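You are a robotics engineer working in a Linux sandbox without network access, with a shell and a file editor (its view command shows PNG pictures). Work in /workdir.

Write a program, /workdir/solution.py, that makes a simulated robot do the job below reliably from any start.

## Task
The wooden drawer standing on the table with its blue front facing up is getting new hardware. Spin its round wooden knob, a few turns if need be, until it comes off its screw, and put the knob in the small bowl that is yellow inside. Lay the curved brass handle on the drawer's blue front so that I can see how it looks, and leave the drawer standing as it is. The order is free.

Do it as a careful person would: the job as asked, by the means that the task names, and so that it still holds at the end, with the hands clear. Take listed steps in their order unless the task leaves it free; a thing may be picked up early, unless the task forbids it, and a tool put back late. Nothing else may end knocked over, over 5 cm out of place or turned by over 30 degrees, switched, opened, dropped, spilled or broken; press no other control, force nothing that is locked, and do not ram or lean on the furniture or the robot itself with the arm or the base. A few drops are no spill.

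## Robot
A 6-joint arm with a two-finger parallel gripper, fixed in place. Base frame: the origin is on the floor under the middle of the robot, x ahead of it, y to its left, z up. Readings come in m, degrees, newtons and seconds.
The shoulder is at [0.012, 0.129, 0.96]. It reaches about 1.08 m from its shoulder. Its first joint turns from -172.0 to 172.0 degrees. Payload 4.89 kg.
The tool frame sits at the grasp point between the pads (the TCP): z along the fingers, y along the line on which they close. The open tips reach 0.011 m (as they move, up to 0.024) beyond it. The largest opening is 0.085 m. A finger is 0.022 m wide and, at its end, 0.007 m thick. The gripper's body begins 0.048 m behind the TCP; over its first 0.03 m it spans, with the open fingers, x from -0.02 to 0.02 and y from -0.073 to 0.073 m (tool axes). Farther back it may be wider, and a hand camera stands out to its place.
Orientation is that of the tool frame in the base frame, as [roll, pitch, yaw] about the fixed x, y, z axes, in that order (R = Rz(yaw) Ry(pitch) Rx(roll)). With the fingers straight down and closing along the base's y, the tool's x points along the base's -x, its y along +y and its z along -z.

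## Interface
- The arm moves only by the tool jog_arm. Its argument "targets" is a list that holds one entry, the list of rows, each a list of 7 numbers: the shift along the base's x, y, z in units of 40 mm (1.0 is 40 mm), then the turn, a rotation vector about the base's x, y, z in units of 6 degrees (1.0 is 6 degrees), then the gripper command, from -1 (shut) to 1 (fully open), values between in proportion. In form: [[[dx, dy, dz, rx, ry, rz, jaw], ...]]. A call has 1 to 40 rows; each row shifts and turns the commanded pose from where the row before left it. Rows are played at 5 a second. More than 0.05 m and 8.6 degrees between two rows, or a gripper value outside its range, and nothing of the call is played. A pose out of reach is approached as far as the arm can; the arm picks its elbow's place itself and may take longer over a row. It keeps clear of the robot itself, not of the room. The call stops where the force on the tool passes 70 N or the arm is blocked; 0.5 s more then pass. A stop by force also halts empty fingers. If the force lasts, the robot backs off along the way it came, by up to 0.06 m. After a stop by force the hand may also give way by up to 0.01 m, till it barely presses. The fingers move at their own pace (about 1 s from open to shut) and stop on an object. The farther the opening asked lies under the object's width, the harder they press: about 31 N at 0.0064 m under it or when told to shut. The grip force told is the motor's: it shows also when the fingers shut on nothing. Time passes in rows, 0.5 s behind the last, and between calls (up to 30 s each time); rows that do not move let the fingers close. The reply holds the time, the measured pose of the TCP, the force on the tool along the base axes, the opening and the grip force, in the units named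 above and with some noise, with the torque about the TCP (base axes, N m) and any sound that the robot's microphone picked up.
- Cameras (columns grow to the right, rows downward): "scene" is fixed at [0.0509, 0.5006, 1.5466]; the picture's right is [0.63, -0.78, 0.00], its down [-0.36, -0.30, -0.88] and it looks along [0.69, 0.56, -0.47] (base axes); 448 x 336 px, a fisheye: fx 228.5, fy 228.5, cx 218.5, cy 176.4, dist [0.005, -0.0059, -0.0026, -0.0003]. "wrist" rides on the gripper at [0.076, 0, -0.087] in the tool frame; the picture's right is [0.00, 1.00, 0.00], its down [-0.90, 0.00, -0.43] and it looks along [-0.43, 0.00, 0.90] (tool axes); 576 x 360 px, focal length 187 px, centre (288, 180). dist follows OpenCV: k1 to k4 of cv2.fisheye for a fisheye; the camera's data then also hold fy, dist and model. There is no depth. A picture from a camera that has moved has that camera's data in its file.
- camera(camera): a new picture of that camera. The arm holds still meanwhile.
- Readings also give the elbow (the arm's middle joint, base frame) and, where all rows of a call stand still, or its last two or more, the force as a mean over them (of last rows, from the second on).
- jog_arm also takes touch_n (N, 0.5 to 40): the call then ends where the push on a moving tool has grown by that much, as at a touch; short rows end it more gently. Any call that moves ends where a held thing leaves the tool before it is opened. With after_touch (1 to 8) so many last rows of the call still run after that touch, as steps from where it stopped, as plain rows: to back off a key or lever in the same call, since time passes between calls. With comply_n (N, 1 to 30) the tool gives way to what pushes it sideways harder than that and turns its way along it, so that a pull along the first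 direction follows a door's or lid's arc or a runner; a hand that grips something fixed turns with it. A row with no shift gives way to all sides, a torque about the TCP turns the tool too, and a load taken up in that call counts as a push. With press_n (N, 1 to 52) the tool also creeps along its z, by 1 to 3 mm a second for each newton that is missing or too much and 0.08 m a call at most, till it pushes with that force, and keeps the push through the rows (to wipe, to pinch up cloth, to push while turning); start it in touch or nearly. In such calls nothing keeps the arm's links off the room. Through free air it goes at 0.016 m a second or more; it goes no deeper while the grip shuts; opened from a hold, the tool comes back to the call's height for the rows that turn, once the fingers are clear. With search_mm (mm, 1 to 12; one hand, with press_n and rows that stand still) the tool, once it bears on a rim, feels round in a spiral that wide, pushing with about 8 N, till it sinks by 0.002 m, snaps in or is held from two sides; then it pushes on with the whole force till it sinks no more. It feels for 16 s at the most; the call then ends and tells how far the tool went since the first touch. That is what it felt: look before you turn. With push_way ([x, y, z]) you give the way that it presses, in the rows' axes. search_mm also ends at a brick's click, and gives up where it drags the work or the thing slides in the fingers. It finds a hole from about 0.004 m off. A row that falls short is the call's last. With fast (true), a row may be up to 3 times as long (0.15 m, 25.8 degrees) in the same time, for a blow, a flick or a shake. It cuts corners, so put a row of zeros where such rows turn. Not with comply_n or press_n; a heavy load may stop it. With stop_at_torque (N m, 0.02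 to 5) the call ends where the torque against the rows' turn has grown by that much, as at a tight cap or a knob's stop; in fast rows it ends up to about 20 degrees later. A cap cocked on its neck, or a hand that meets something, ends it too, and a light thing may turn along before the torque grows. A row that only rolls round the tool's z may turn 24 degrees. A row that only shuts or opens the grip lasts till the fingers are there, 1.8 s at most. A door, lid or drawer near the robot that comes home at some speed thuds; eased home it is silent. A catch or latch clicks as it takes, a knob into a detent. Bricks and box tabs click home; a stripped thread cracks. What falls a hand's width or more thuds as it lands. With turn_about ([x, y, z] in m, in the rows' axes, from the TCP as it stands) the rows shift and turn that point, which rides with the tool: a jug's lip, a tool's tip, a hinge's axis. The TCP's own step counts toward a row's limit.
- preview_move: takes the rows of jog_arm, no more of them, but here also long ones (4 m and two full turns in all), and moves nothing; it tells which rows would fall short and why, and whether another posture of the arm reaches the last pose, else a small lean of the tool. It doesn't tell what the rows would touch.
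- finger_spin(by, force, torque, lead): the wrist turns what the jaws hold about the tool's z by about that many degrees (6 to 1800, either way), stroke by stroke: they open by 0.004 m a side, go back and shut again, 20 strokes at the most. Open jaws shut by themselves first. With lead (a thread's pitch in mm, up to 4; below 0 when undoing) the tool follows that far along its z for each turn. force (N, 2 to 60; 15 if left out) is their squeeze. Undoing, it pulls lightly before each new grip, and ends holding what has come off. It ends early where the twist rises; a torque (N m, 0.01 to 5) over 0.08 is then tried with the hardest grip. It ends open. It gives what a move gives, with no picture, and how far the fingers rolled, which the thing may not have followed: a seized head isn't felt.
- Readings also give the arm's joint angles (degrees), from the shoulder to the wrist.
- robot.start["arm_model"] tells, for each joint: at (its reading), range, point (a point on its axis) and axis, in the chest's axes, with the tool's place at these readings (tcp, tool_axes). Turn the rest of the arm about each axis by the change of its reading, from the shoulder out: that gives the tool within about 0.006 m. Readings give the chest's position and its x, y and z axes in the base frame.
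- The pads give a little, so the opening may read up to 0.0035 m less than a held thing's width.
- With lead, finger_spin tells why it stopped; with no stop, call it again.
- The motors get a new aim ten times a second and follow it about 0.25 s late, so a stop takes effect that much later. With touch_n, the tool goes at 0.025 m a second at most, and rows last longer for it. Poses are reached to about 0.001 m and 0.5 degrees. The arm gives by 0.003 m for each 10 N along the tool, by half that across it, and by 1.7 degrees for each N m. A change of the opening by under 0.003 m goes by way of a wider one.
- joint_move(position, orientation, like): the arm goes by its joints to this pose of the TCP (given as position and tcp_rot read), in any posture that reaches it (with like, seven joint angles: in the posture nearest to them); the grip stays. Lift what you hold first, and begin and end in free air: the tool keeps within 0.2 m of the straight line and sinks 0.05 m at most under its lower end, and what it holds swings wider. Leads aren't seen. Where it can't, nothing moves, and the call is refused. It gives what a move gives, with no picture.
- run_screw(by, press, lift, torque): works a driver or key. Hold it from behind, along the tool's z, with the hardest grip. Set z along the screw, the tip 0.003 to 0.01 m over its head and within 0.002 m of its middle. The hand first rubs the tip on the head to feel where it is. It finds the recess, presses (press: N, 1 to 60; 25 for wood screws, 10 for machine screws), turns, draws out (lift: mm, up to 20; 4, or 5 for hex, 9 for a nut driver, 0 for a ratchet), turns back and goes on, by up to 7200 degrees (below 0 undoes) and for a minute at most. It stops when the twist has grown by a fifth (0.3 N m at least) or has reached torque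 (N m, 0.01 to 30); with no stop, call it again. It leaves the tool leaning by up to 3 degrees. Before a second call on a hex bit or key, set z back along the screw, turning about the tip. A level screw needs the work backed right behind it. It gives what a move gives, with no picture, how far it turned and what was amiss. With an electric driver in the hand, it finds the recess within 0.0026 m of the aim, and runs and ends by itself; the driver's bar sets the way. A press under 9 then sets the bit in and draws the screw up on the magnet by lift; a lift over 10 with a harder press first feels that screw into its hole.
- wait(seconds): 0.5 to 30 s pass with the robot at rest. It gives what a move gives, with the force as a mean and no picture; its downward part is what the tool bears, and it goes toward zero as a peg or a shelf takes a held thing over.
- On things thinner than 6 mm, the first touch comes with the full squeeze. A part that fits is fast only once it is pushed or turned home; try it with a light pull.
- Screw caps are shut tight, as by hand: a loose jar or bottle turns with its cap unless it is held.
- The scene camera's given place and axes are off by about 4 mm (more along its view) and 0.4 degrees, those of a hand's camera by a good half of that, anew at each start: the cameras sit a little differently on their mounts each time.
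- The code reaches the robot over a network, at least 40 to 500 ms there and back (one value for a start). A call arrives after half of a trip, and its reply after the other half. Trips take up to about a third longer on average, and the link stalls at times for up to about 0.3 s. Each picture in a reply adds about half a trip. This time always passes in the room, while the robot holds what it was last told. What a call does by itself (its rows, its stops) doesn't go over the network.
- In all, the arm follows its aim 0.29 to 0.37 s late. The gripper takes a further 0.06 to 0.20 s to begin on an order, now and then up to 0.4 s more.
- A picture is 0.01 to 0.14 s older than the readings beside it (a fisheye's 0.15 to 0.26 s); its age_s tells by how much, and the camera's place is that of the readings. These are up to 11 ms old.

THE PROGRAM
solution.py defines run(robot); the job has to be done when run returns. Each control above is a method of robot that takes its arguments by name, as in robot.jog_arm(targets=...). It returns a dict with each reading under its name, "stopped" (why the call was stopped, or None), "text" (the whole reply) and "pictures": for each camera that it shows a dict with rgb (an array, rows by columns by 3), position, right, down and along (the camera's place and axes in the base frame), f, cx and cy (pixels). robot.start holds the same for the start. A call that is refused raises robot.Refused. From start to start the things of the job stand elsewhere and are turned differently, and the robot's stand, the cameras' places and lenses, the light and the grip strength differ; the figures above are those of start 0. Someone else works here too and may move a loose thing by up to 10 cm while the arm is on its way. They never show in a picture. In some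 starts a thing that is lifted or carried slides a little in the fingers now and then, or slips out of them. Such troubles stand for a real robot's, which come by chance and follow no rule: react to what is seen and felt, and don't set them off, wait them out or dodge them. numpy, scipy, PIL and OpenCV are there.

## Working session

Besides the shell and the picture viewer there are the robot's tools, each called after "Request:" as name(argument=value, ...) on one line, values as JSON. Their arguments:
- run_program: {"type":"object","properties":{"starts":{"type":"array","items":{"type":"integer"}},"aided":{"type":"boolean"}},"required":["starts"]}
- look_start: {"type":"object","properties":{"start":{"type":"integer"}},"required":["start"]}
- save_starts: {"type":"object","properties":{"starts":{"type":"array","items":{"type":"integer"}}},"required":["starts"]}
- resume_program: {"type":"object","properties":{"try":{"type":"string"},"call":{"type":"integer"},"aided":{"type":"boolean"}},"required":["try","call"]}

Start 0 reads:
clock: 0.0
position: [0.3802, 0.2613, 1.118]
tcp_rot: [180.0, 0.0, 180.0]
contact_force: [0.2, -0.3, 0.5]
wrist_torque: [-0.02, -0.03, -0.02]
grip_width: 0.085
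grip_force: 0.1
joint angles: [20.3, -13.7, 0.0, 105.6, 91.8, 90.0, 20.3]
elbow: [-0.039, -0.0274, 1.3736]
chest position: [0.0001, 0.0001, 0.96]
chest axes: [[1.0, 0.0, 0.0], [0.0, 1.0, 0.0], [0.0, 0.0, 1.0]]
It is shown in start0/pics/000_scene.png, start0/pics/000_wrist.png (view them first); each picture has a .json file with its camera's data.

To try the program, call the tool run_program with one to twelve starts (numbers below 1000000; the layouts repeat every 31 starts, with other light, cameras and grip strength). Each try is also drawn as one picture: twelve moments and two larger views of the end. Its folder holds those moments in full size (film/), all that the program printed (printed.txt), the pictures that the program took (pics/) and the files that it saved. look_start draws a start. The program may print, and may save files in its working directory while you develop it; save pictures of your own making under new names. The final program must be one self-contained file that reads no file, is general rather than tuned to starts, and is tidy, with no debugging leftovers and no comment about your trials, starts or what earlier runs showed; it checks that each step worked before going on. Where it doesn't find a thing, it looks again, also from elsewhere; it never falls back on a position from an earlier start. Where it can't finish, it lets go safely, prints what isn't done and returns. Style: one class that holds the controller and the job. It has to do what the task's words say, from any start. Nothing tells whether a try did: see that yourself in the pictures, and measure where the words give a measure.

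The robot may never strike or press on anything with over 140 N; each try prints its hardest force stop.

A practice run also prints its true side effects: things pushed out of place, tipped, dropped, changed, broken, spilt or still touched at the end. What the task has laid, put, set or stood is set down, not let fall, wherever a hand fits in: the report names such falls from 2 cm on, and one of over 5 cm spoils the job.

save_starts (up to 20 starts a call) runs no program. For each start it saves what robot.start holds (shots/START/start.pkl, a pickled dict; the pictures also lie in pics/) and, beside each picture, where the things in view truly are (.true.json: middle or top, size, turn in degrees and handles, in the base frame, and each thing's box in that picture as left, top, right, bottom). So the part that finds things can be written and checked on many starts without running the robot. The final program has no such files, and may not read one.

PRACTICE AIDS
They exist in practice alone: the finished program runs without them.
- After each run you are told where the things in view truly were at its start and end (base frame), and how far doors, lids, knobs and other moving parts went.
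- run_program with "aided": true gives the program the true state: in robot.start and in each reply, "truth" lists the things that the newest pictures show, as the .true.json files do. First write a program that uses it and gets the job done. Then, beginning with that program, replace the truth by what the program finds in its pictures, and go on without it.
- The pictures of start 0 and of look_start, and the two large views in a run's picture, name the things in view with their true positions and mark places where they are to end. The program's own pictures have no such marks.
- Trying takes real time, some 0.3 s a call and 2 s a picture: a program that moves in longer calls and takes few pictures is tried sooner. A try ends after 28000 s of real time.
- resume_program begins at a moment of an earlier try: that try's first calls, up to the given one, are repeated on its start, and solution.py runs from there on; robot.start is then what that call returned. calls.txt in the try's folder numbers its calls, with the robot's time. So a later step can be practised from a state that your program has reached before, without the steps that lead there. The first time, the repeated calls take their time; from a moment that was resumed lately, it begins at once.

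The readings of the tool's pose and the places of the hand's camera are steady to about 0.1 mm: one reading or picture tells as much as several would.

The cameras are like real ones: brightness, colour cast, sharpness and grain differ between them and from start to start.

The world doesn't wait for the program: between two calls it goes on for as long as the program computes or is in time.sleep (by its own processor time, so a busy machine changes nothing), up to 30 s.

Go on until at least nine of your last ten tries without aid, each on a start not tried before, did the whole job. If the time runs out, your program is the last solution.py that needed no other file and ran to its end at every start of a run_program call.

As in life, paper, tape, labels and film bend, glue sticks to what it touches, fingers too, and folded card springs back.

```bash
cd /workdir; ls -laR . | head -50; cat start0/pics/*.json; nproc; free -g; python3 -c "import cv2, scipy, numpy; print(cv2.__version__, scipy.__version__, numpy.__version__)"; pip list 2>/dev/null
```

```text
.:
total 16
drwxr-xr-x  4 agent agent 4096 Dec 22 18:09 .
drwxr-xr-x 22 root  root  4096 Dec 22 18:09 ..
drwxr-xr-x  2 agent agent 4096 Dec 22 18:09 pics
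drwxr-xr-x  3 agent agent 4096 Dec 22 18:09 start0

./pics:
total 8
drwxr-xr-x 2 agent agent 4096 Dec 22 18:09 .
drwxr-xr-x 4 agent agent 4096 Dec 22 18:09 ..

./start0:
total 12
drwxr-xr-x 3 agent agent 4096 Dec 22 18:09 .
drwxr-xr-x 4 agent agent 4096 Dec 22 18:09 ..
drwxr-xr-x 2 agent agent 4096 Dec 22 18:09 pics

./start0/pics:
total 536
drwxr-xr-x 2 agent agent   4096 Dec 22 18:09 .
drwxr-xr-x 3 agent agent   4096 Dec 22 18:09 ..
-rw-r--r-- 1 agent agent    274 Jan  1  1970 000_scene.json
-rw-r--r-- 1 agent agent 224305 Jan  1  1970 000_scene.png
-rw-r--r-- 1 agent agent    193 Jan  1  1970 000_wrist.json
-rw-r--r-- 1 agent agent 307071 Jan  1  1970 000_wrist.png
{"position": [0.0509, 0.5006, 1.5466], "right": [0.6296, -0.7769, 0.0], "down": [-0.3644, -0.2953, -0.8832], "along": [0.6862, 0.5561, -0.469], "f": 228.5, "cx": 218.5, "cy": 176.4, "fy": 228.5, "dist": [0.005, -0.0059, -0.0026, -0.0003], "model": "fisheye", "age_s": 0.194}{"position": [0.3056, 0.2602, 1.2055], "right": [-0.0008, 1.0, 0.0003], "down": [0.9038, 0.0006, 0.428], "along": [0.428, 0.0006, -0.9038], "f": 186.9, "cx": 288.0, "cy": 180.0, "age_s": 0.043}2
               total        used        free      shared  buff/cache   available
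Mem:               3           0           3           0           0           3
Swap:              0           0           0
4.12.0 1.16.1 2.3.5
```

View /workdir/start0/pics/000_scene.png

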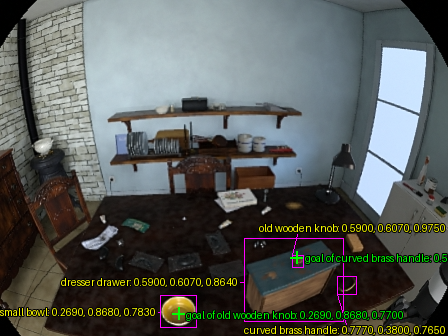

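View /workdir/start0/pics/000_wrist.png

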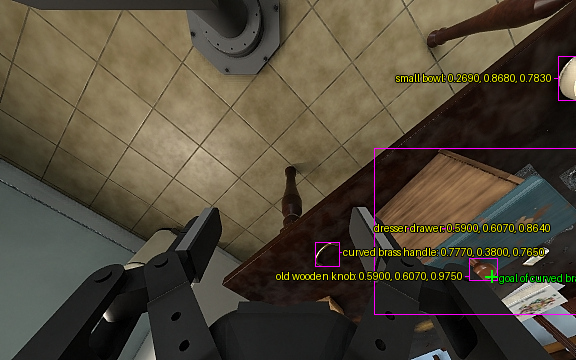

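Request:
save_starts(starts=[0,1,2,3,4,5,6,7,8,9,10,11,12,13,14,15,16,17,18,19])

```text
shots/0: start.pkl, pics/000_scene.true.json, pics/000_wrist.true.json
shots/1: start.pkl, pics/000_scene.true.json, pics/000_wrist.true.json
shots/2: start.pkl, pics/000_scene.true.json, pics/000_wrist.true.json
shots/3: start.pkl, pics/000_scene.true.json, pics/000_wrist.true.json
shots/4: start.pkl, pics/000_scene.true.json, pics/000_wrist.true.json
shots/5: start.pkl, pics/000_scene.true.json, pics/000_wrist.true.json
shots/6: start.pkl, pics/000_scene.true.json, pics/000_wrist.true.json
shots/7: start.pkl, pics/000_scene.true.json, pics/000_wrist.true.json
shots/8: start.pkl, pics/000_scene.true.json, pics/000_wrist.true.json
shots/9: start.pkl, pics/000_scene.true.json, pics/000_wrist.true.json
shots/10: start.pkl, pics/000_scene.true.json, pics/000_wrist.true.json
shots/11: start.pkl, pics/000_scene.true.json, pics/000_wrist.true.json
shots/12: start.pkl, pics/000_scene.true.json, pics/000_wrist.true.json
shots/13: start.pkl, pics/000_scene.true.json, pics/000_wrist.true.json
shots/14: start.pkl, pics/000_scene.true.json, pics/000_wrist.true.json
shots/15: start.pkl, pics/000_scene.true.json, pics/000_wrist.true.json
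shots/16: start.pkl, pics/000_scene.true.json, pics/000_wrist.true.json
shots/17: start.pkl, pics/000_scene.true.json, pics/000_wrist.true.json
shots/18: start.pkl, pics/000_scene.true.json, pics/000_wrist.true.json
shots/19: start.pkl, pics/000_scene.true.json, pics/000_wrist.true.json
```

```bash
cd /workdir; ls -R shots/0; cat shots/0/pics/*.true.json; python3 -c "
import pickle
s=pickle.load(open('shots/0/start.pkl','rb'))
for k,v in s.items():
    if k=='pictures':
        for c,p in v.items(): print(c,{a:(b.shape if a=='rgb' else b) for a,b in p.items()})
    else: print(k,v)
"
```

```text
shots/0:
pics
start.pkl

shots/0/pics:
000_scene.json
000_scene.png
000_scene.true.json
000_wrist.json
000_wrist.png
000_wrist.true.json
{"time_s": 0.0, "things": [{"name": "dresser drawer", "centre": [0.59, 0.607, 0.864], "size": [0.32, 0.13, 0.208], "yaw": 147.0, "tilt": 0, "foot_top_z": [0.76, 0.968], "box": [244, 238, 343, 321]}, {"name": "old wooden knob", "centre": [0.59, 0.607, 0.975], "size": [0.033, 0.033, 0.03], "yaw": 147.0, "tilt": 0, "foot_top_z": [0.96, 0.99], "box": [292, 255, 303, 267]}, {"name": "small bowl", "centre": [0.269, 0.868, 0.783], "size": [0.12, 0.117, 0.046], "yaw": -93.0, "tilt": 0, "foot_top_z": [0.76, 0.806], "box": [160, 295, 196, 327]}, {"name": "curved brass handle", "centre": [0.777, 0.38, 0.765], "size": [0.111, 0.043, 0.014], "yaw": 154.0, "tilt": 0, "foot_top_z": [0.758, 0.772], "box": [337, 276, 356, 294]}]}{"time_s": 0.0, "things": [{"name": "dresser drawer", "centre": [0.59, 0.607, 0.864], "size": [0.32, 0.13, 0.208], "yaw": 147.0, "tilt": 0, "foot_top_z": [0.76, 0.968], "box": [374, 148, 576, 314]}, {"name": "old wooden knob", "centre": [0.59, 0.607, 0.975], "size": [0.033, 0.033, 0.03], "yaw": 147.0, "tilt": 0, "foot_top_z": [0.96, 0.99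], "box": [469, 258, 497, 280]}, {"name": "small bowl", "centre": [0.269, 0.868, 0.783], "size": [0.12, 0.117, 0.046], "yaw": -93.0, "tilt": 0, "foot_top_z": [0.76, 0.806], "box": [558, 56, 576, 100]}, {"name": "curved brass handle", "centre": [0.777, 0.38, 0.765], "size": [0.111, 0.043, 0.014], "yaw": 154.0, "tilt": 0, "foot_top_z": [0.758, 0.772], "box": [315, 242, 339, 266]}]}stopped None
text clock: 0.0
position: [0.3802, 0.2613, 1.118]
tcp_rot: [180.0, 0.0, 180.0]
contact_force: [0.2, -0.3, 0.5]
wrist_torque: [-0.02, -0.03, -0.02]
grip_width: 0.085
grip_force: 0.1
joint angles: [20.3, -13.7, 0.0, 105.6, 91.8, 90.0, 20.3]
elbow: [-0.039, -0.0274, 1.3736]
chest position: [0.0001, 0.0001, 0.96]
chest axes: [[1.0, 0.0, 0.0], [0.0, 1.0, 0.0], [0.0, 0.0, 1.0]]
clock 0.0
position [0.3802, 0.2613, 1.118]
tcp_rot [180.0, 0.0, 180.0]
contact_force [0.2, -0.3, 0.5]
wrist_torque [-0.02, -0.03, -0.02]
grip_width 0.085
grip_force 0.1
joint angles [20.3, -13.7, 0.0, 105.6, 91.8, 90.0, 20.3]
elbow [-0.039, -0.0274, 1.3736]
chest position [0.0001, 0.0001, 0.96]
chest axes [[1.0, 0.0, 0.0], [0.0, 1.0, 0.0], [0.0, 0.0, 1.0]]
scene {'position': array([0.0509, 0.5006, 1.5466]), 'right': array([ 0.6296, -0.7769,  0.    ]), 'down': array([-0.3644, -0.2953, -0.8832]), 'along': array([ 0.6862,  0.5561, -0.469 ]), 'f': 228.5, 'cx': 218.5, 'cy': 176.4, 'fy': 228.5, 'dist': array([ 0.005 , -0.0059, -0.0026, -0.0003]), 'model': 'fisheye', 'age_s': 0.194, 'rgb': (336, 448, 3)}
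wrist {'position': array([0.3056, 0.2602, 1.2055]), 'right': array([-8.e-04,  1.e+00,  3.e-04]), 'down': array([9.038e-01, 6.000e-04, 4.280e-01]), 'along': array([ 4.280e-01,  6.000e-04, -9.038e-01]), 'f': 186.9, 'cx': 288.0, 'cy': 180.0, 'age_s': 0.043, 'rgb': (360, 576, 3)}
arm_model {'at': [20.29, -13.74, 0.0, 105.59, 91.85, 90.0, 20.29], 'range': [[-170.0, 170.0], [-95.0, 112.0], [0.0, 0.0], [2.0, 164.0], [-66.0, 273.0], [-170.0, 170.0], [-175.0, 175.0]], 'point': [[0.06, 0.0, 0.0], [0.0121, 0.1294, 0.0], [0.0121, 0.1294, 0.0], [-0.0371, -0.0284, 0.4128], [0.3304, 0.1074, 0.4002], [0.2864, 0.2266, 0.4002], [0.3801, 0.2612, 0.3002]], 'axis': [[0.0, 0.0, 1.0], [-0.3468, 0.9379, 0.0], [0.0, 0.0, 0.0], [-0.3468, 0.9379, 0.0], [0.3468, -0.9379, 0.0], [-0.9379, -0.3468, 0.0001], [-0.0001, 0.0, -1.0]], 'slides': [False, False, False, False, False, False, False], 'tcp': [0.3801, 0.2612, 0.1581], 'tool_axes': [[-1.0, 0.0, 0.0001], [0.0, 1.0, 0.0], [-0.0001, 0.0, -1.0]]}
```

Request:
save_starts(starts=[20,21,22,23,24,25,26,27,28,29,30])

```text
shots/20: start.pkl, pics/000_scene.true.json, pics/000_wrist.true.json
shots/21: start.pkl, pics/000_scene.true.json, pics/000_wrist.true.json
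shots/22: start.pkl, pics/000_scene.true.json, pics/000_wrist.true.json
shots/23: start.pkl, pics/000_scene.true.json, pics/000_wrist.true.json
shots/24: start.pkl, pics/000_scene.true.json, pics/000_wrist.true.json
shots/25: start.pkl, pics/000_scene.true.json, pics/000_wrist.true.json
shots/26: start.pkl, pics/000_scene.true.json, pics/000_wrist.true.json
shots/27: start.pkl, pics/000_scene.true.json, pics/000_wrist.true.json
shots/28: start.pkl, pics/000_scene.true.json, pics/000_wrist.true.json
shots/29: start.pkl, pics/000_scene.true.json, pics/000_wrist.true.json
shots/30: start.pkl, pics/000_scene.true.json, pics/000_wrist.true.json
```

```bash
cd /workdir; cat > tab.py <<'E'
import pickle,json,numpy as np,glob
for i in range(31):
    s=pickle.load(open(f'shots/{i}/start.pkl','rb'))
    th={}
    for c in('scene','wrist'):
        for t in json.load(open(f'shots/{i}/pics/000_{c}.true.json'))['things']: th.setdefault(t['name'],t)
    sc=s['pictures']['scene']
    print(i,s['position'],s['tcp_rot'],s['chest position'],sc['position'],sc['along'],sc['f'],sc['rgb'].shape,s['pictures']['wrist']['f'],s['pictures']['wrist']['rgb'].shape)
    for n,t in th.items(): print('    ',n,t['centre'],t['size'],t['yaw'],t['foot_top_z'],t['box'])
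E
python3 tab.py
```

```text
0 [0.3802, 0.2613, 1.118] [180.0, 0.0, 180.0] [0.0001, 0.0001, 0.96] [0.0509 0.5006 1.5466] [ 0.6862  0.5561 -0.469 ] 228.5 (336, 448, 3) 186.9 (360, 576, 3)
     dresser drawer [0.59, 0.607, 0.864] [0.32, 0.13, 0.208] 147.0 [0.76, 0.968] [244, 238, 343, 321]
     old wooden knob [0.59, 0.607, 0.975] [0.033, 0.033, 0.03] 147.0 [0.96, 0.99] [292, 255, 303, 267]
     small bowl [0.269, 0.868, 0.783] [0.12, 0.117, 0.046] -93.0 [0.76, 0.806] [160, 295, 196, 327]
     curved brass handle [0.777, 0.38, 0.765] [0.111, 0.043, 0.014] 154.0 [0.758, 0.772] [337, 276, 356, 294]
1 [0.0909, 0.553, 1.1473] [-180.0, 0.0, 180.0] [0.0001, 0.0001, 0.9602] [ 0.2201 -0.4992  1.3862] [ 0.0747  0.6275 -0.7751] 228.5 (336, 448, 3) 186.9 (360, 576, 3)
     dresser drawer [0.681, 0.497, 0.864] [0.32, 0.13, 0.208] -128.0 [0.76, 0.968] [260, 54, 313, 120]
     small bowl [0.296, 0.967, 0.783] [0.12, 0.117, 0.046] 76.0 [0.76, 0.806] [196, 59, 214, 70]
     curved brass handle [0.767, 0.356, 0.765] [0.111, 0.043, 0.014] 173.0 [0.758, 0.772] [295, 112, 317, 119]
2 [0.2606, 0.4379, 1.1164] [180.0, 0.0, -180.0] [-0.0001, -0.0, 0.9598] [0.2209 0.6503 1.3864] [ 0.7207  0.2018 -0.6632] 228.5 (336, 448, 3) 186.9 (360, 576, 3)
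     dresser drawer [0.657, 0.547, 0.864] [0.32, 0.13, 0.208] -12.0 [0.76, 0.968] [251, 160, 329, 286]
     old wooden knob [0.657, 0.547, 0.975] [0.033, 0.033, 0.03] -12.0 [0.96, 0.99] [297, 188, 309, 201]
     small bowl [0.336, 0.832, 0.783] [0.12, 0.117, 0.046] 150.0 [0.76, 0.806] [137, 282, 187, 330]
     curved brass handle [0.84, 0.375, 0.765] [0.111, 0.043, 0.014] 132.0 [0.758, 0.772] [322, 198, 339, 214]
3 [0.1972, 0.4173, 1.1684] [180.0, 0.0, 180.0] [0.0, -0.0, 0.96] [0.2208 0.5006 1.5464] [ 0.6431  0.4785 -0.5979] 228.5 (336, 448, 3) 186.9 (360, 576, 3)
     dresser drawer [0.622, 0.622, 0.864] [0.32, 0.13, 0.208] -45.0 [0.76, 0.968] [212, 229, 320, 299]
     old wooden knob [0.622, 0.622, 0.975] [0.033, 0.033, 0.03] -45.0 [0.96, 0.99] [261, 243, 272, 254]
     small bowl [0.271, 0.875, 0.783] [0.12, 0.117, 0.046] 57.0 [0.76, 0.806] [120, 287, 159, 323]
     curved brass handle [0.837, 0.422, 0.765] [0.111, 0.043, 0.014] 104.0 [0.758, 0.772] [312, 260, 336, 271]
4 [0.5143, -0.0518, 1.162] [-180.0, 0.0, 180.0] [-0.0001, -0.0002, 0.96] [ 0.0498 -0.4993  1.5461] [-0.1842  0.5557 -0.8107] 228.5 (336, 448, 3) 186.9 (360, 576, 3)
     dresser drawer [0.721, 0.495, 0.864] [0.32, 0.13, 0.208] -57.0 [0.76, 0.968] [362, 103, 420, 175]
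     old wooden knob [0.721, 0.495, 0.975] [0.033, 0.033, 0.03] -57.0 [0.96, 0.99] [399, 122, 406, 130]
     small bowl [0.256, 0.926, 0.783] [0.12, 0.117, 0.046] 74.0 [0.76, 0.806] [309, 80, 323, 94]
     curved brass handle [0.888, 0.317, 0.765] [0.111, 0.043, 0.014] -98.0 [0.758, 0.772] [407, 174, 415, 191]
5 [0.2985, 0.5507, 1.1132] [180.0, 0.0, -179.9] [0.0, 0.0001, 0.96] [ 0.0506 -0.4989  1.3871] [0.5019 0.8649 0.0064] 228.5 (336, 448, 3) 186.9 (360, 576, 3)
     dresser drawer [0.602, 0.486, 0.864] [0.32, 0.13, 0.208] -134.0 [0.76, 0.968] [192, 251, 234, 310]Traceback (most recent call last):
  File "/workdir/tab.py", line 9, in <module>
    for n,t in th.items(): print('    ',n,t['centre'],t['size'],t['yaw'],t['foot_top_z'],t['box'])
                                                                                         ~^^^^^^^
KeyError: 'box'
```

```bash
cd /workdir; cat > tab.py <<'E'
import pickle,json,numpy as np,glob
for i in range(31):
    s=pickle.load(open(f'shots/{i}/start.pkl','rb'))
    th={};vis={}
    for c in('scene','wrist'):
        for t in json.load(open(f'shots/{i}/pics/000_{c}.true.json'))['things']:
            th.setdefault(t['name'],t); vis.setdefault(t['name'],[]).append(c[0] if 'box' in t else c[0]+'?')
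    sc=s['pictures']['scene']
    print(i,s['position'],s['tcp_rot'],sc['position'].round(2),sc['along'].round(2),sc['f'],s['pictures']['wrist']['f'],s['arm_model']['point'][1])
    for n,t in th.items(): print('    ',n[-6:],t['centre'],t['size'] if i<3 or 1 else '',t['yaw'],vis[n])
E
python3 tab.py; cat shots/5/pics/*.true.json
```

```text
0 [0.3802, 0.2613, 1.118] [180.0, 0.0, 180.0] [0.05 0.5  1.55] [ 0.69  0.56 -0.47] 228.5 186.9 [0.0121, 0.1294, 0.0]
     drawer [0.59, 0.607, 0.864] [0.32, 0.13, 0.208] 147.0 ['s', 'w']
     n knob [0.59, 0.607, 0.975] [0.033, 0.033, 0.03] 147.0 ['s', 'w']
     l bowl [0.269, 0.868, 0.783] [0.12, 0.117, 0.046] -93.0 ['s', 'w']
     handle [0.777, 0.38, 0.765] [0.111, 0.043, 0.014] 154.0 ['s', 'w']
1 [0.0909, 0.553, 1.1473] [-180.0, 0.0, 180.0] [ 0.22 -0.5   1.39] [ 0.07  0.63 -0.78] 228.5 186.9 [-0.0718, 0.0408, 0.0]
     drawer [0.681, 0.497, 0.864] [0.32, 0.13, 0.208] -128.0 ['s', 'w']
     l bowl [0.296, 0.967, 0.783] [0.12, 0.117, 0.046] 76.0 ['s', 'w']
     handle [0.767, 0.356, 0.765] [0.111, 0.043, 0.014] 173.0 ['s', 'w?']
2 [0.2606, 0.4379, 1.1164] [180.0, 0.0, -180.0] [0.22 0.65 1.39] [ 0.72  0.2  -0.66] 228.5 186.9 [-0.0445, 0.0901, 0.0]
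     drawer [0.657, 0.547, 0.864] [0.32, 0.13, 0.208] -12.0 ['s', 'w']
     n knob [0.657, 0.547, 0.975] [0.033, 0.033, 0.03] -12.0 ['s', 'w?']
     l bowl [0.336, 0.832, 0.783] [0.12, 0.117, 0.046] 150.0 ['s', 'w']
     handle [0.84, 0.375, 0.765] [0.111, 0.043, 0.014] 132.0 ['s', 'w']
3 [0.1972, 0.4173, 1.1684] [180.0, 0.0, 180.0] [0.22 0.5  1.55] [ 0.64  0.48 -0.6 ] 228.5 186.9 [-0.0517, 0.0811, 0.0]
     drawer [0.622, 0.622, 0.864] [0.32, 0.13, 0.208] -45.0 ['s', 'w']
     n knob [0.622, 0.622, 0.975] [0.033, 0.033, 0.03] -45.0 ['s', 'w']
     l bowl [0.271, 0.875, 0.783] [0.12, 0.117, 0.046] 57.0 ['s', 'w']
     handle [0.837, 0.422, 0.765] [0.111, 0.043, 0.014] 104.0 ['s', 'w']
4 [0.5143, -0.0518, 1.162] [-180.0, 0.0, 180.0] [ 0.05 -0.5   1.55] [-0.18  0.56 -0.81] 228.5 186.9 [0.1153, 0.1265, 0.0]
     drawer [0.721, 0.495, 0.864] [0.32, 0.13, 0.208] -57.0 ['s', 'w']
     n knob [0.721, 0.495, 0.975] [0.033, 0.033, 0.03] -57.0 ['s', 'w']
     l bowl [0.256, 0.926, 0.783] [0.12, 0.117, 0.046] 74.0 ['s', 'w?']
     handle [0.888, 0.317, 0.765] [0.111, 0.043, 0.014] -98.0 ['s', 'w']
5 [0.2985, 0.5507, 1.1132] [180.0, 0.0, -179.9] [ 0.05 -0.5   1.39] [0.5  0.86 0.01] 228.5 186.9 [-0.0512, 0.0817, 0.0]
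     drawer [0.602, 0.486, 0.864] [0.32, 0.13, 0.208] -134.0 ['s', 'w']
     n knob [0.602, 0.486, 0.975] [0.033, 0.033, 0.03] -134.0 ['s?', 'w']
     l bowl [0.218, 0.906, 0.783] [0.12, 0.117, 0.046] -4.0 ['s', 'w']
     handle [0.711, 0.364, 0.765] [0.111, 0.043, 0.014] 105.0 ['s', 'w?']
6 [0.5334, 0.2297, 1.1161] [180.0, 0.0, -180.0] [ 0.22 -0.65  1.55] [ 0.63  0.35 -0.7 ] 228.5 186.9 [0.0334, 0.1354, 0.0]
     drawer [0.546, 0.594, 0.864] [0.32, 0.13, 0.208] -26.0 ['s', 'w']
     n knob [0.546, 0.594, 0.975] [0.033, 0.033, 0.03] -26.0 ['s', 'w']
     l bowl [0.163, 0.948, 0.783] [0.12, 0.117, 0.046] 127.0 ['s', 'w?']
     handle [0.756, 0.342, 0.765] [0.111, 0.043, 0.014] -95.0 ['s?', 'w']
7 [0.5216, 0.2057, 1.1834] [180.0, 0.0, -180.0] [ 0.4  -0.65  1.39] [ 0.43  0.54 -0.72] 228.5 186.9 [0.0393, 0.1364, 0.0]
     drawer [0.587, 0.587, 0.864] [0.32, 0.13, 0.208] -45.0 ['s', 'w']
     n knob [0.587, 0.587, 0.975] [0.033, 0.033, 0.03] -45.0 ['s?', 'w']
     l bowl [0.281, 0.737, 0.783] [0.12, 0.117, 0.046] 173.0 ['s', 'w']
     handle [0.808, 0.455, 0.765] [0.111, 0.043, 0.014] 99.0 ['s?', 'w']
8 [0.5288, 0.1531, 1.1657] [180.0, 0.0, 180.0] [0.22 0.65 1.55] [ 0.08  0.02 -1.  ] 228.5 186.9 [0.0544, 0.1379, 0.0]
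     drawer [0.622, 0.527, 0.864] [0.32, 0.13, 0.208] -74.0 ['s', 'w']
     n knob [0.622, 0.527, 0.975] [0.033, 0.033, 0.03] -74.0 ['s', 'w']
     l bowl [0.349, 0.946, 0.783] [0.12, 0.117, 0.046] 98.0 ['s', 'w?']
     handle [0.916, 0.218, 0.765] [0.111, 0.043, 0.014] 55.0 ['s', 'w']
9 [0.5584, 0.0498, 1.2016] [-180.0, 0.1, 180.0] [0.4  0.5  1.55] [-0.02 -0.32 -0.95] 228.5 186.9 [0.0836, 0.136, 0.0]
     drawer [0.613, 0.487, 0.864] [0.32, 0.13, 0.208] 71.0 ['s', 'w']
     n knob [0.613, 0.487, 0.975] [0.033, 0.033, 0.03] 71.0 ['s', 'w']
     l bowl [0.319, 0.696, 0.783] [0.12, 0.117, 0.046] -5.0 ['s', 'w']
     handle [0.798, 0.38, 0.765] [0.111, 0.043, 0.014] 55.0 ['s', 'w']
10 [0.0673, 0.5505, 1.1344] [180.0, 0.0, 180.0] [ 0.05 -0.65  1.39] [ 0.58  0.65 -0.49] 228.5 186.9 [-0.0734, 0.0353, 0.0]
     drawer [0.611, 0.571, 0.864] [0.32, 0.13, 0.208] 124.0 ['s', 'w']
     l bowl [0.419, 0.795, 0.783] [0.12, 0.117, 0.046] 116.0 ['s', 'w']
     handle [0.813, 0.283, 0.765] [0.111, 0.043, 0.014] -70.0 ['s?', 'w']
11 [0.4609, 0.1593, 1.2076] [180.0, 0.0, -180.0] [0.22 0.65 1.55] [ 0.12  0.4  -0.91] 228.5 186.9 [0.0513, 0.1377, 0.0]
     drawer [0.471, 0.733, 0.864] [0.32, 0.13, 0.208] 148.0 ['s', 'w']
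     n knob [0.471, 0.733, 0.975] [0.033, 0.033, 0.03] 148.0 ['s', 'w?']
     l bowl [0.301, 0.964, 0.783] [0.12, 0.117, 0.046] -111.0 ['s', 'w?']
     handle [0.744, 0.473, 0.765] [0.111, 0.043, 0.014] -49.0 ['s', 'w']
12 [0.5597, 0.0351, 1.1801] [-180.0, 0.1, -180.0] [ 0.05 -0.5   1.39] [ 0.56  0.73 -0.39] 228.5 186.9 [0.0875, 0.1352, 0.0]
     drawer [0.628, 0.564, 0.864] [0.32, 0.13, 0.208] -73.0 ['s', 'w']
     l bowl [0.346, 0.952, 0.783] [0.12, 0.117, 0.046] -131.0 ['s', 'w?']
     handle [0.847, 0.416, 0.765] [0.111, 0.043, 0.014] -180.0 ['s?', 'w']
13 [0.2212, 0.38, 1.1458] [-180.0, 0.0, 180.0] [0.05 0.65 1.55] [ 0.72  0.24 -0.65] 228.5 186.9 [-0.0427, 0.0922, 0.0]
     drawer [0.598, 0.549, 0.864] [0.32, 0.13, 0.208] -113.0 ['s', 'w']
     n knob [0.598, 0.549, 0.975] [0.033, 0.033, 0.03] -113.0 ['s', 'w']
     l bowl [0.457, 0.695, 0.783] [0.12, 0.117, 0.046] -51.0 ['s', 'w']
     handle [0.911, 0.26, 0.765] [0.111, 0.043, 0.014] -19.0 ['s', 'w']
14 [0.2288, 0.4404, 1.1769] [-180.0, 0.0, 180.0] [0.05 0.65 1.55] [ 0.83 -0.5  -0.23] 228.5 186.9 [-0.0495, 0.0839, 0.0]
     drawer [0.624, 0.573, 0.864] [0.32, 0.13, 0.208] -30.0 ['s', 'w']
     n knob [0.624, 0.573, 0.975] [0.033, 0.033, 0.03] -30.0 ['s', 'w']
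     l bowl [0.442, 0.781, 0.783] [0.12, 0.117, 0.046] 100.0 ['s', 'w']
     handle [0.92, 0.375, 0.765] [0.111, 0.043, 0.014] 76.0 ['s?', 'w']
15 [0.2794, 0.5097, 1.1601] [180.0, 0.0, -180.0] [0.22 0.65 1.55] [ 0.84 -0.3  -0.44] 228.5 186.9 [-0.0498, 0.0835, 0.0]
     drawer [0.526, 0.58, 0.864] [0.32, 0.13, 0.208] -142.0 ['s', 'w']
     n knob [0.526, 0.58, 0.975] [0.033, 0.033, 0.03] -142.0 ['s', 'w']
     l bowl [0.284, 0.696, 0.783] [0.12, 0.117, 0.046] -54.0 ['s', 'w']
     handle [0.743, 0.416, 0.765] [0.111, 0.043, 0.014] -73.0 ['s', 'w']
16 [0.3707, 0.3707, 1.1378] [180.0, 0.0, -180.0] [0.22 0.65 1.55] [ 0.67  0.31 -0.67] 228.5 186.9 [-0.0171, 0.1145, 0.0]
     drawer [0.633, 0.463, 0.864] [0.32, 0.13, 0.208] 56.0 ['s', 'w']
     n knob [0.633, 0.463, 0.975] [0.033, 0.033, 0.03] 56.0 ['s', 'w']
     l bowl [0.3, 0.873, 0.783] [0.12, 0.117, 0.046] -39.0 ['s', 'w']
17 [0.3848, 0.2453, 1.1308] [180.0, 0.1, -180.0] [0.22 0.5  1.55] [ 0.75 -0.35 -0.57] 228.5 186.9 [0.0178, 0.1314, 0.0]
     drawer [0.686, 0.553, 0.864] [0.32, 0.13, 0.208] -92.0 ['s', 'w']
     n knob [0.686, 0.553, 0.975] [0.033, 0.033, 0.03] -92.0 ['s', 'w?']
     l bowl [0.406, 0.957, 0.783] [0.12, 0.117, 0.046] -78.0 ['s', 'w']
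     handle [0.888, 0.42, 0.765] [0.111, 0.043, 0.014] 105.0 ['s?', 'w']
18 [0.0738, 0.5254, 1.1223] [-180.0, 0.0, -180.0] [0.4  0.5  1.55] [ 0.4  -0.22 -0.89] 228.5 186.9 [-0.0725, 0.0387, 0.0]
     drawer [0.607, 0.542, 0.864] [0.32, 0.13, 0.208] -125.0 ['s', 'w']
     n knob [0.607, 0.542, 0.975] [0.033, 0.033, 0.03] -125.0 ['s', 'w?']
     l bowl [0.427, 0.669, 0.783] [0.12, 0.117, 0.046] -16.0 ['s', 'w']
     handle [0.713, 0.395, 0.765] [0.111, 0.043, 0.014] 26.0 ['s', 'w?']
19 [0.2261, 0.4742, 1.1877] [180.0, 0.0, 180.0] [ 0.05 -0.65  1.39] [ 0.47  0.53 -0.71] 228.5 186.9 [-0.0533, 0.0787, 0.0]
     drawer [0.586, 0.582, 0.864] [0.32, 0.13, 0.208] -44.0 ['s', 'w']
     n knob [0.586, 0.582, 0.975] [0.033, 0.033, 0.03] -44.0 ['s?', 'w']
     l bowl [0.218, 0.972, 0.783] [0.12, 0.117, 0.046] -109.0 ['s', 'w']
     handle [0.878, 0.327, 0.765] [0.111, 0.043, 0.014] -41.0 ['s?', 'w']
20 [0.4918, 0.3261, 1.1569] [180.0, 0.0, 180.0] [ 0.4  -0.65  1.39] [0.37 0.93 0.04] 228.5 186.9 [0.0067, 0.1273, 0.0]
     drawer [0.672, 0.538, 0.864] [0.32, 0.13, 0.208] -45.0 ['s', 'w']
     n knob [0.672, 0.538, 0.975] [0.033, 0.033, 0.03] -45.0 ['s?', 'w']
     l bowl [0.384, 0.79, 0.783] [0.12, 0.117, 0.046] -82.0 ['s', 'w']
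     handle [0.876, 0.334, 0.765] [0.111, 0.043, 0.014] 80.0 ['s', 'w']
21 [0.1271, 0.4924, 1.1816] [180.0, 0.0, -180.0] [0.4  0.65 1.55] [ 0.3   0.61 -0.74] 228.5 186.9 [-0.0666, 0.0548, 0.0]
     drawer [0.624, 0.613, 0.864] [0.32, 0.13, 0.208] -128.0 ['s', 'w']
     n knob [0.624, 0.613, 0.975] [0.033, 0.033, 0.03] -128.0 ['s', 'w?']
     l bowl [0.303, 0.917, 0.783] [0.12, 0.117, 0.046] -60.0 ['s', 'w']
     handle [0.817, 0.498, 0.765] [0.111, 0.043, 0.014] 58.0 ['s', 'w?']
22 [0.5862, 0.0983, 1.1608] [-180.0, 0.0, 180.0] [0.05 0.65 1.55] [ 0.76 -0.45 -0.46] 228.5 186.9 [0.0694, 0.1377, 0.0]
     drawer [0.6, 0.549, 0.864] [0.32, 0.13, 0.208] -98.0 ['s', 'w']
     n knob [0.6, 0.549, 0.975] [0.033, 0.033, 0.03] -98.0 ['s', 'w']
     l bowl [0.216, 0.919, 0.783] [0.12, 0.117, 0.046] 119.0 ['s', 'w?']
     handle [0.876, 0.236, 0.765] [0.111, 0.043, 0.014] -3.0 ['s?', 'w']
23 [0.4842, 0.0585, 1.1336] [180.0, 0.0, 180.0] [ 0.05 -0.65  1.55] [ 0.41  0.88 -0.24] 228.5 186.9 [0.0849, 0.1357, 0.0]
     drawer [0.539, 0.538, 0.864] [0.32, 0.13, 0.208] -45.0 ['s', 'w']
     l bowl [0.297, 0.736, 0.783] [0.12, 0.117, 0.046] -24.0 ['s', 'w?']
     handle [0.767, 0.286, 0.765] [0.111, 0.043, 0.014] 141.0 ['s?', 'w']
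24 [0.4839, 0.2831, 1.1774] [180.0, 0.0, 180.0] [ 0.4  -0.65  1.39] [ 0.8   0.58 -0.14] 228.5 186.9 [0.0162, 0.1309, 0.0]
     drawer [0.525, 0.635, 0.864] [0.32, 0.13, 0.208] -56.0 ['s', 'w']
     n knob [0.525, 0.635, 0.975] [0.033, 0.033, 0.03] -56.0 ['s', 'w']
     l bowl [0.302, 0.989, 0.783] [0.12, 0.117, 0.046] -122.0 ['s', 'w?']
     handle [0.789, 0.443, 0.765] [0.111, 0.043, 0.014] -3.0 ['s', 'w']
25 [0.3773, 0.4714, 1.122] [180.0, 0.0, 180.0] [0.4  0.65 1.39] [ 0.28 -0.45 -0.85] 228.5 186.9 [-0.0331, 0.1019, 0.0]
     drawer [0.587, 0.658, 0.864] [0.32, 0.13, 0.208] -45.0 ['s', 'w']
     n knob [0.587, 0.658, 0.975] [0.033, 0.033, 0.03] -45.0 ['s', 'w?']
     l bowl [0.356, 0.795, 0.783] [0.12, 0.117, 0.046] -44.0 ['s', 'w']
     handle [0.884, 0.37, 0.765] [0.111, 0.043, 0.014] -36.0 ['s', 'w']
26 [0.5496, 0.1106, 1.1843] [-180.0, 0.0, -179.9] [0.05 0.5  1.55] [ 0.51  0.45 -0.74] 228.5 186.9 [0.0667, 0.1378, 0.0]
     drawer [0.63, 0.524, 0.864] [0.32, 0.13, 0.208] 43.0 ['s', 'w']
     n knob [0.63, 0.524, 0.975] [0.033, 0.033, 0.03] 43.0 ['s', 'w']
     l bowl [0.312, 0.757, 0.783] [0.12, 0.117, 0.046] -161.0 ['s', 'w?']
     handle [0.936, 0.275, 0.765] [0.111, 0.043, 0.014] 124.0 ['s', 'w']
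27 [0.4965, 0.0583, 1.1589] [-180.0, 0.0, 180.0] [0.4  0.5  1.55] [-0.03 -0.4  -0.92] 228.5 186.9 [0.0842, 0.1359, 0.0]
     drawer [0.622, 0.623, 0.864] [0.32, 0.13, 0.208] -45.0 ['s', 'w']
     n knob [0.622, 0.623, 0.975] [0.033, 0.033, 0.03] -45.0 ['s', 'w?']
     l bowl [0.41, 0.833, 0.783] [0.12, 0.117, 0.046] -56.0 ['s', 'w?']
     handle [0.837, 0.456, 0.765] [0.111, 0.043, 0.014] -76.0 ['s', 'w']
28 [0.1187, 0.4484, 1.1427] [180.0, 0.0, -180.0] [ 0.05 -0.65  1.39] [ 0.7   0.49 -0.51] 228.5 186.9 [-0.0654, 0.0577, 0.0]
     drawer [0.664, 0.585, 0.864] [0.32, 0.13, 0.208] -33.0 ['s', 'w']
     l bowl [0.345, 0.837, 0.783] [0.12, 0.117, 0.046] -12.0 ['s', 'w']
     handle [0.812, 0.391, 0.765] [0.111, 0.043, 0.014] 60.0 ['s?', 'w']
29 [0.6047, -0.0549, 1.1485] [-180.0, 0.0, -180.0] [0.05 0.5  1.39] [ 0.65  0.48 -0.59] 228.5 186.9 [0.1071, 0.1297, 0.0]
     drawer [0.655, 0.444, 0.864] [0.32, 0.13, 0.208] 44.0 ['s', 'w']
     n knob [0.655, 0.444, 0.975] [0.033, 0.033, 0.03] 44.0 ['s', 'w?']
     l bowl [0.203, 0.842, 0.783] [0.12, 0.117, 0.046] 78.0 ['s', 'w?']
     handle [0.897, 0.279, 0.765] [0.111, 0.043, 0.014] -117.0 ['s', 'w']
30 [0.4068, 0.2916, 1.1312] [180.0, 0.0, 180.0] [0.22 0.5  1.55] [ 0.74  0.33 -0.59] 228.5 186.9 [0.0064, 0.1272, 0.0]
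     drawer [0.587, 0.587, 0.864] [0.32, 0.13, 0.208] -45.0 ['s', 'w']
     n knob [0.587, 0.587, 0.975] [0.033, 0.033, 0.03] -45.0 ['s', 'w']
     l bowl [0.366, 0.82, 0.783] [0.12, 0.117, 0.046] 139.0 ['s', 'w']
     handle [0.793, 0.451, 0.765] [0.111, 0.043, 0.014] -2.0 ['s?', 'w']
{"time_s": 0.0, "things": [{"name": "dresser drawer", "centre": [0.602, 0.486, 0.864], "size": [0.32, 0.13, 0.208], "yaw": -134.0, "tilt": 0, "foot_top_z": [0.76, 0.968], "box": [192, 251, 234, 310]}, {"name": "old wooden knob", "centre": [0.602, 0.486, 0.975], "size": [0.033, 0.033, 0.03], "yaw": -134.0, "tilt": 0, "foot_top_z": [0.96, 0.99]}, {"name": "small bowl", "centre": [0.218, 0.906, 0.783], "size": [0.12, 0.117, 0.046], "yaw": -4.0, "tilt": 0, "foot_top_z": [0.76, 0.806], "box": [120, 266, 141, 281]}, {"name": "curved brass handle", "centre": [0.711, 0.364, 0.765], "size": [0.111, 0.043, 0.014], "yaw": 105.0, "tilt": 0, "foot_top_z": [0.758, 0.772], "box": [237, 293, 256, 302]}]}{"time_s": 0.0, "things": [{"name": "dresser drawer", "centre": [0.602, 0.486, 0.864], "size": [0.32, 0.13, 0.208], "yaw": -134.0, "tilt": 0, "foot_top_z": [0.76, 0.968], "box": [199, 190, 330, 322]}, {"name": "old wooden knob", "centre": [0.602, 0.486, 0.975], "size": [0.033, 0.033, 0.03], "yaw": -134.0, "tilt": 0, "foot_top_z": [0.96, 0.99], "box": [245, 296, 263, 315]}, {"name": "small bowl", "centre": [0.218, 0.906, 0.783], "size": [0.12, 0.117, 0.046], "yaw": -4.0, "tilt": 0, "foot_top_z": [0.76, 0.806], "box": [437, 51, 512, 122]}, {"name": "curved brass handle", "centre": [0.711, 0.364, 0.765], "size": [0.111, 0.043, 0.014], "yaw": 105.0, "tilt": 0, "foot_top_z": [0.758, 0.772]}]}
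```

```bash
cd /workdir; cat > mont.py <<'E'
import cv2,numpy as np,sys
def mont(files,out,cols,scale=1):
    ims=[cv2.imread(f) if isinstance(f,str) else f for f in files]
    if scale!=1: ims=[cv2.resize(i,None,fx=scale,fy=scale,interpolation=cv2.INTER_CUBIC if scale>1 else cv2.INTER_AREA) for i in ims]
    h=max(i.shape[0] for i in ims);w=max(i.shape[1] for i in ims)
    rows=(len(ims)+cols-1)//cols
    M=np.zeros((rows*h,cols*w,3),np.uint8)
    for k,i in enumerate(ims):
        M[k//cols*h:k//cols*h+i.shape[0],k%cols*w:k%cols*w+i.shape[1]]=i
    cv2.imwrite(out,M)
if __name__=='__main__':
    mont(sys.argv[4:],sys.argv[1],int(sys.argv[2]),float(sys.argv[3]))
E
mkdir -p v; python3 mont.py v/s1.png 4 1 $(for i in $(seq 0 15); do echo shots/$i/pics/000_scene.png; done); python3 mont.py v/w1.png 3 1 $(for i in $(seq 0 11); do echo shots/$i/pics/000_wrist.png; done)
```

```text
(no output)
```

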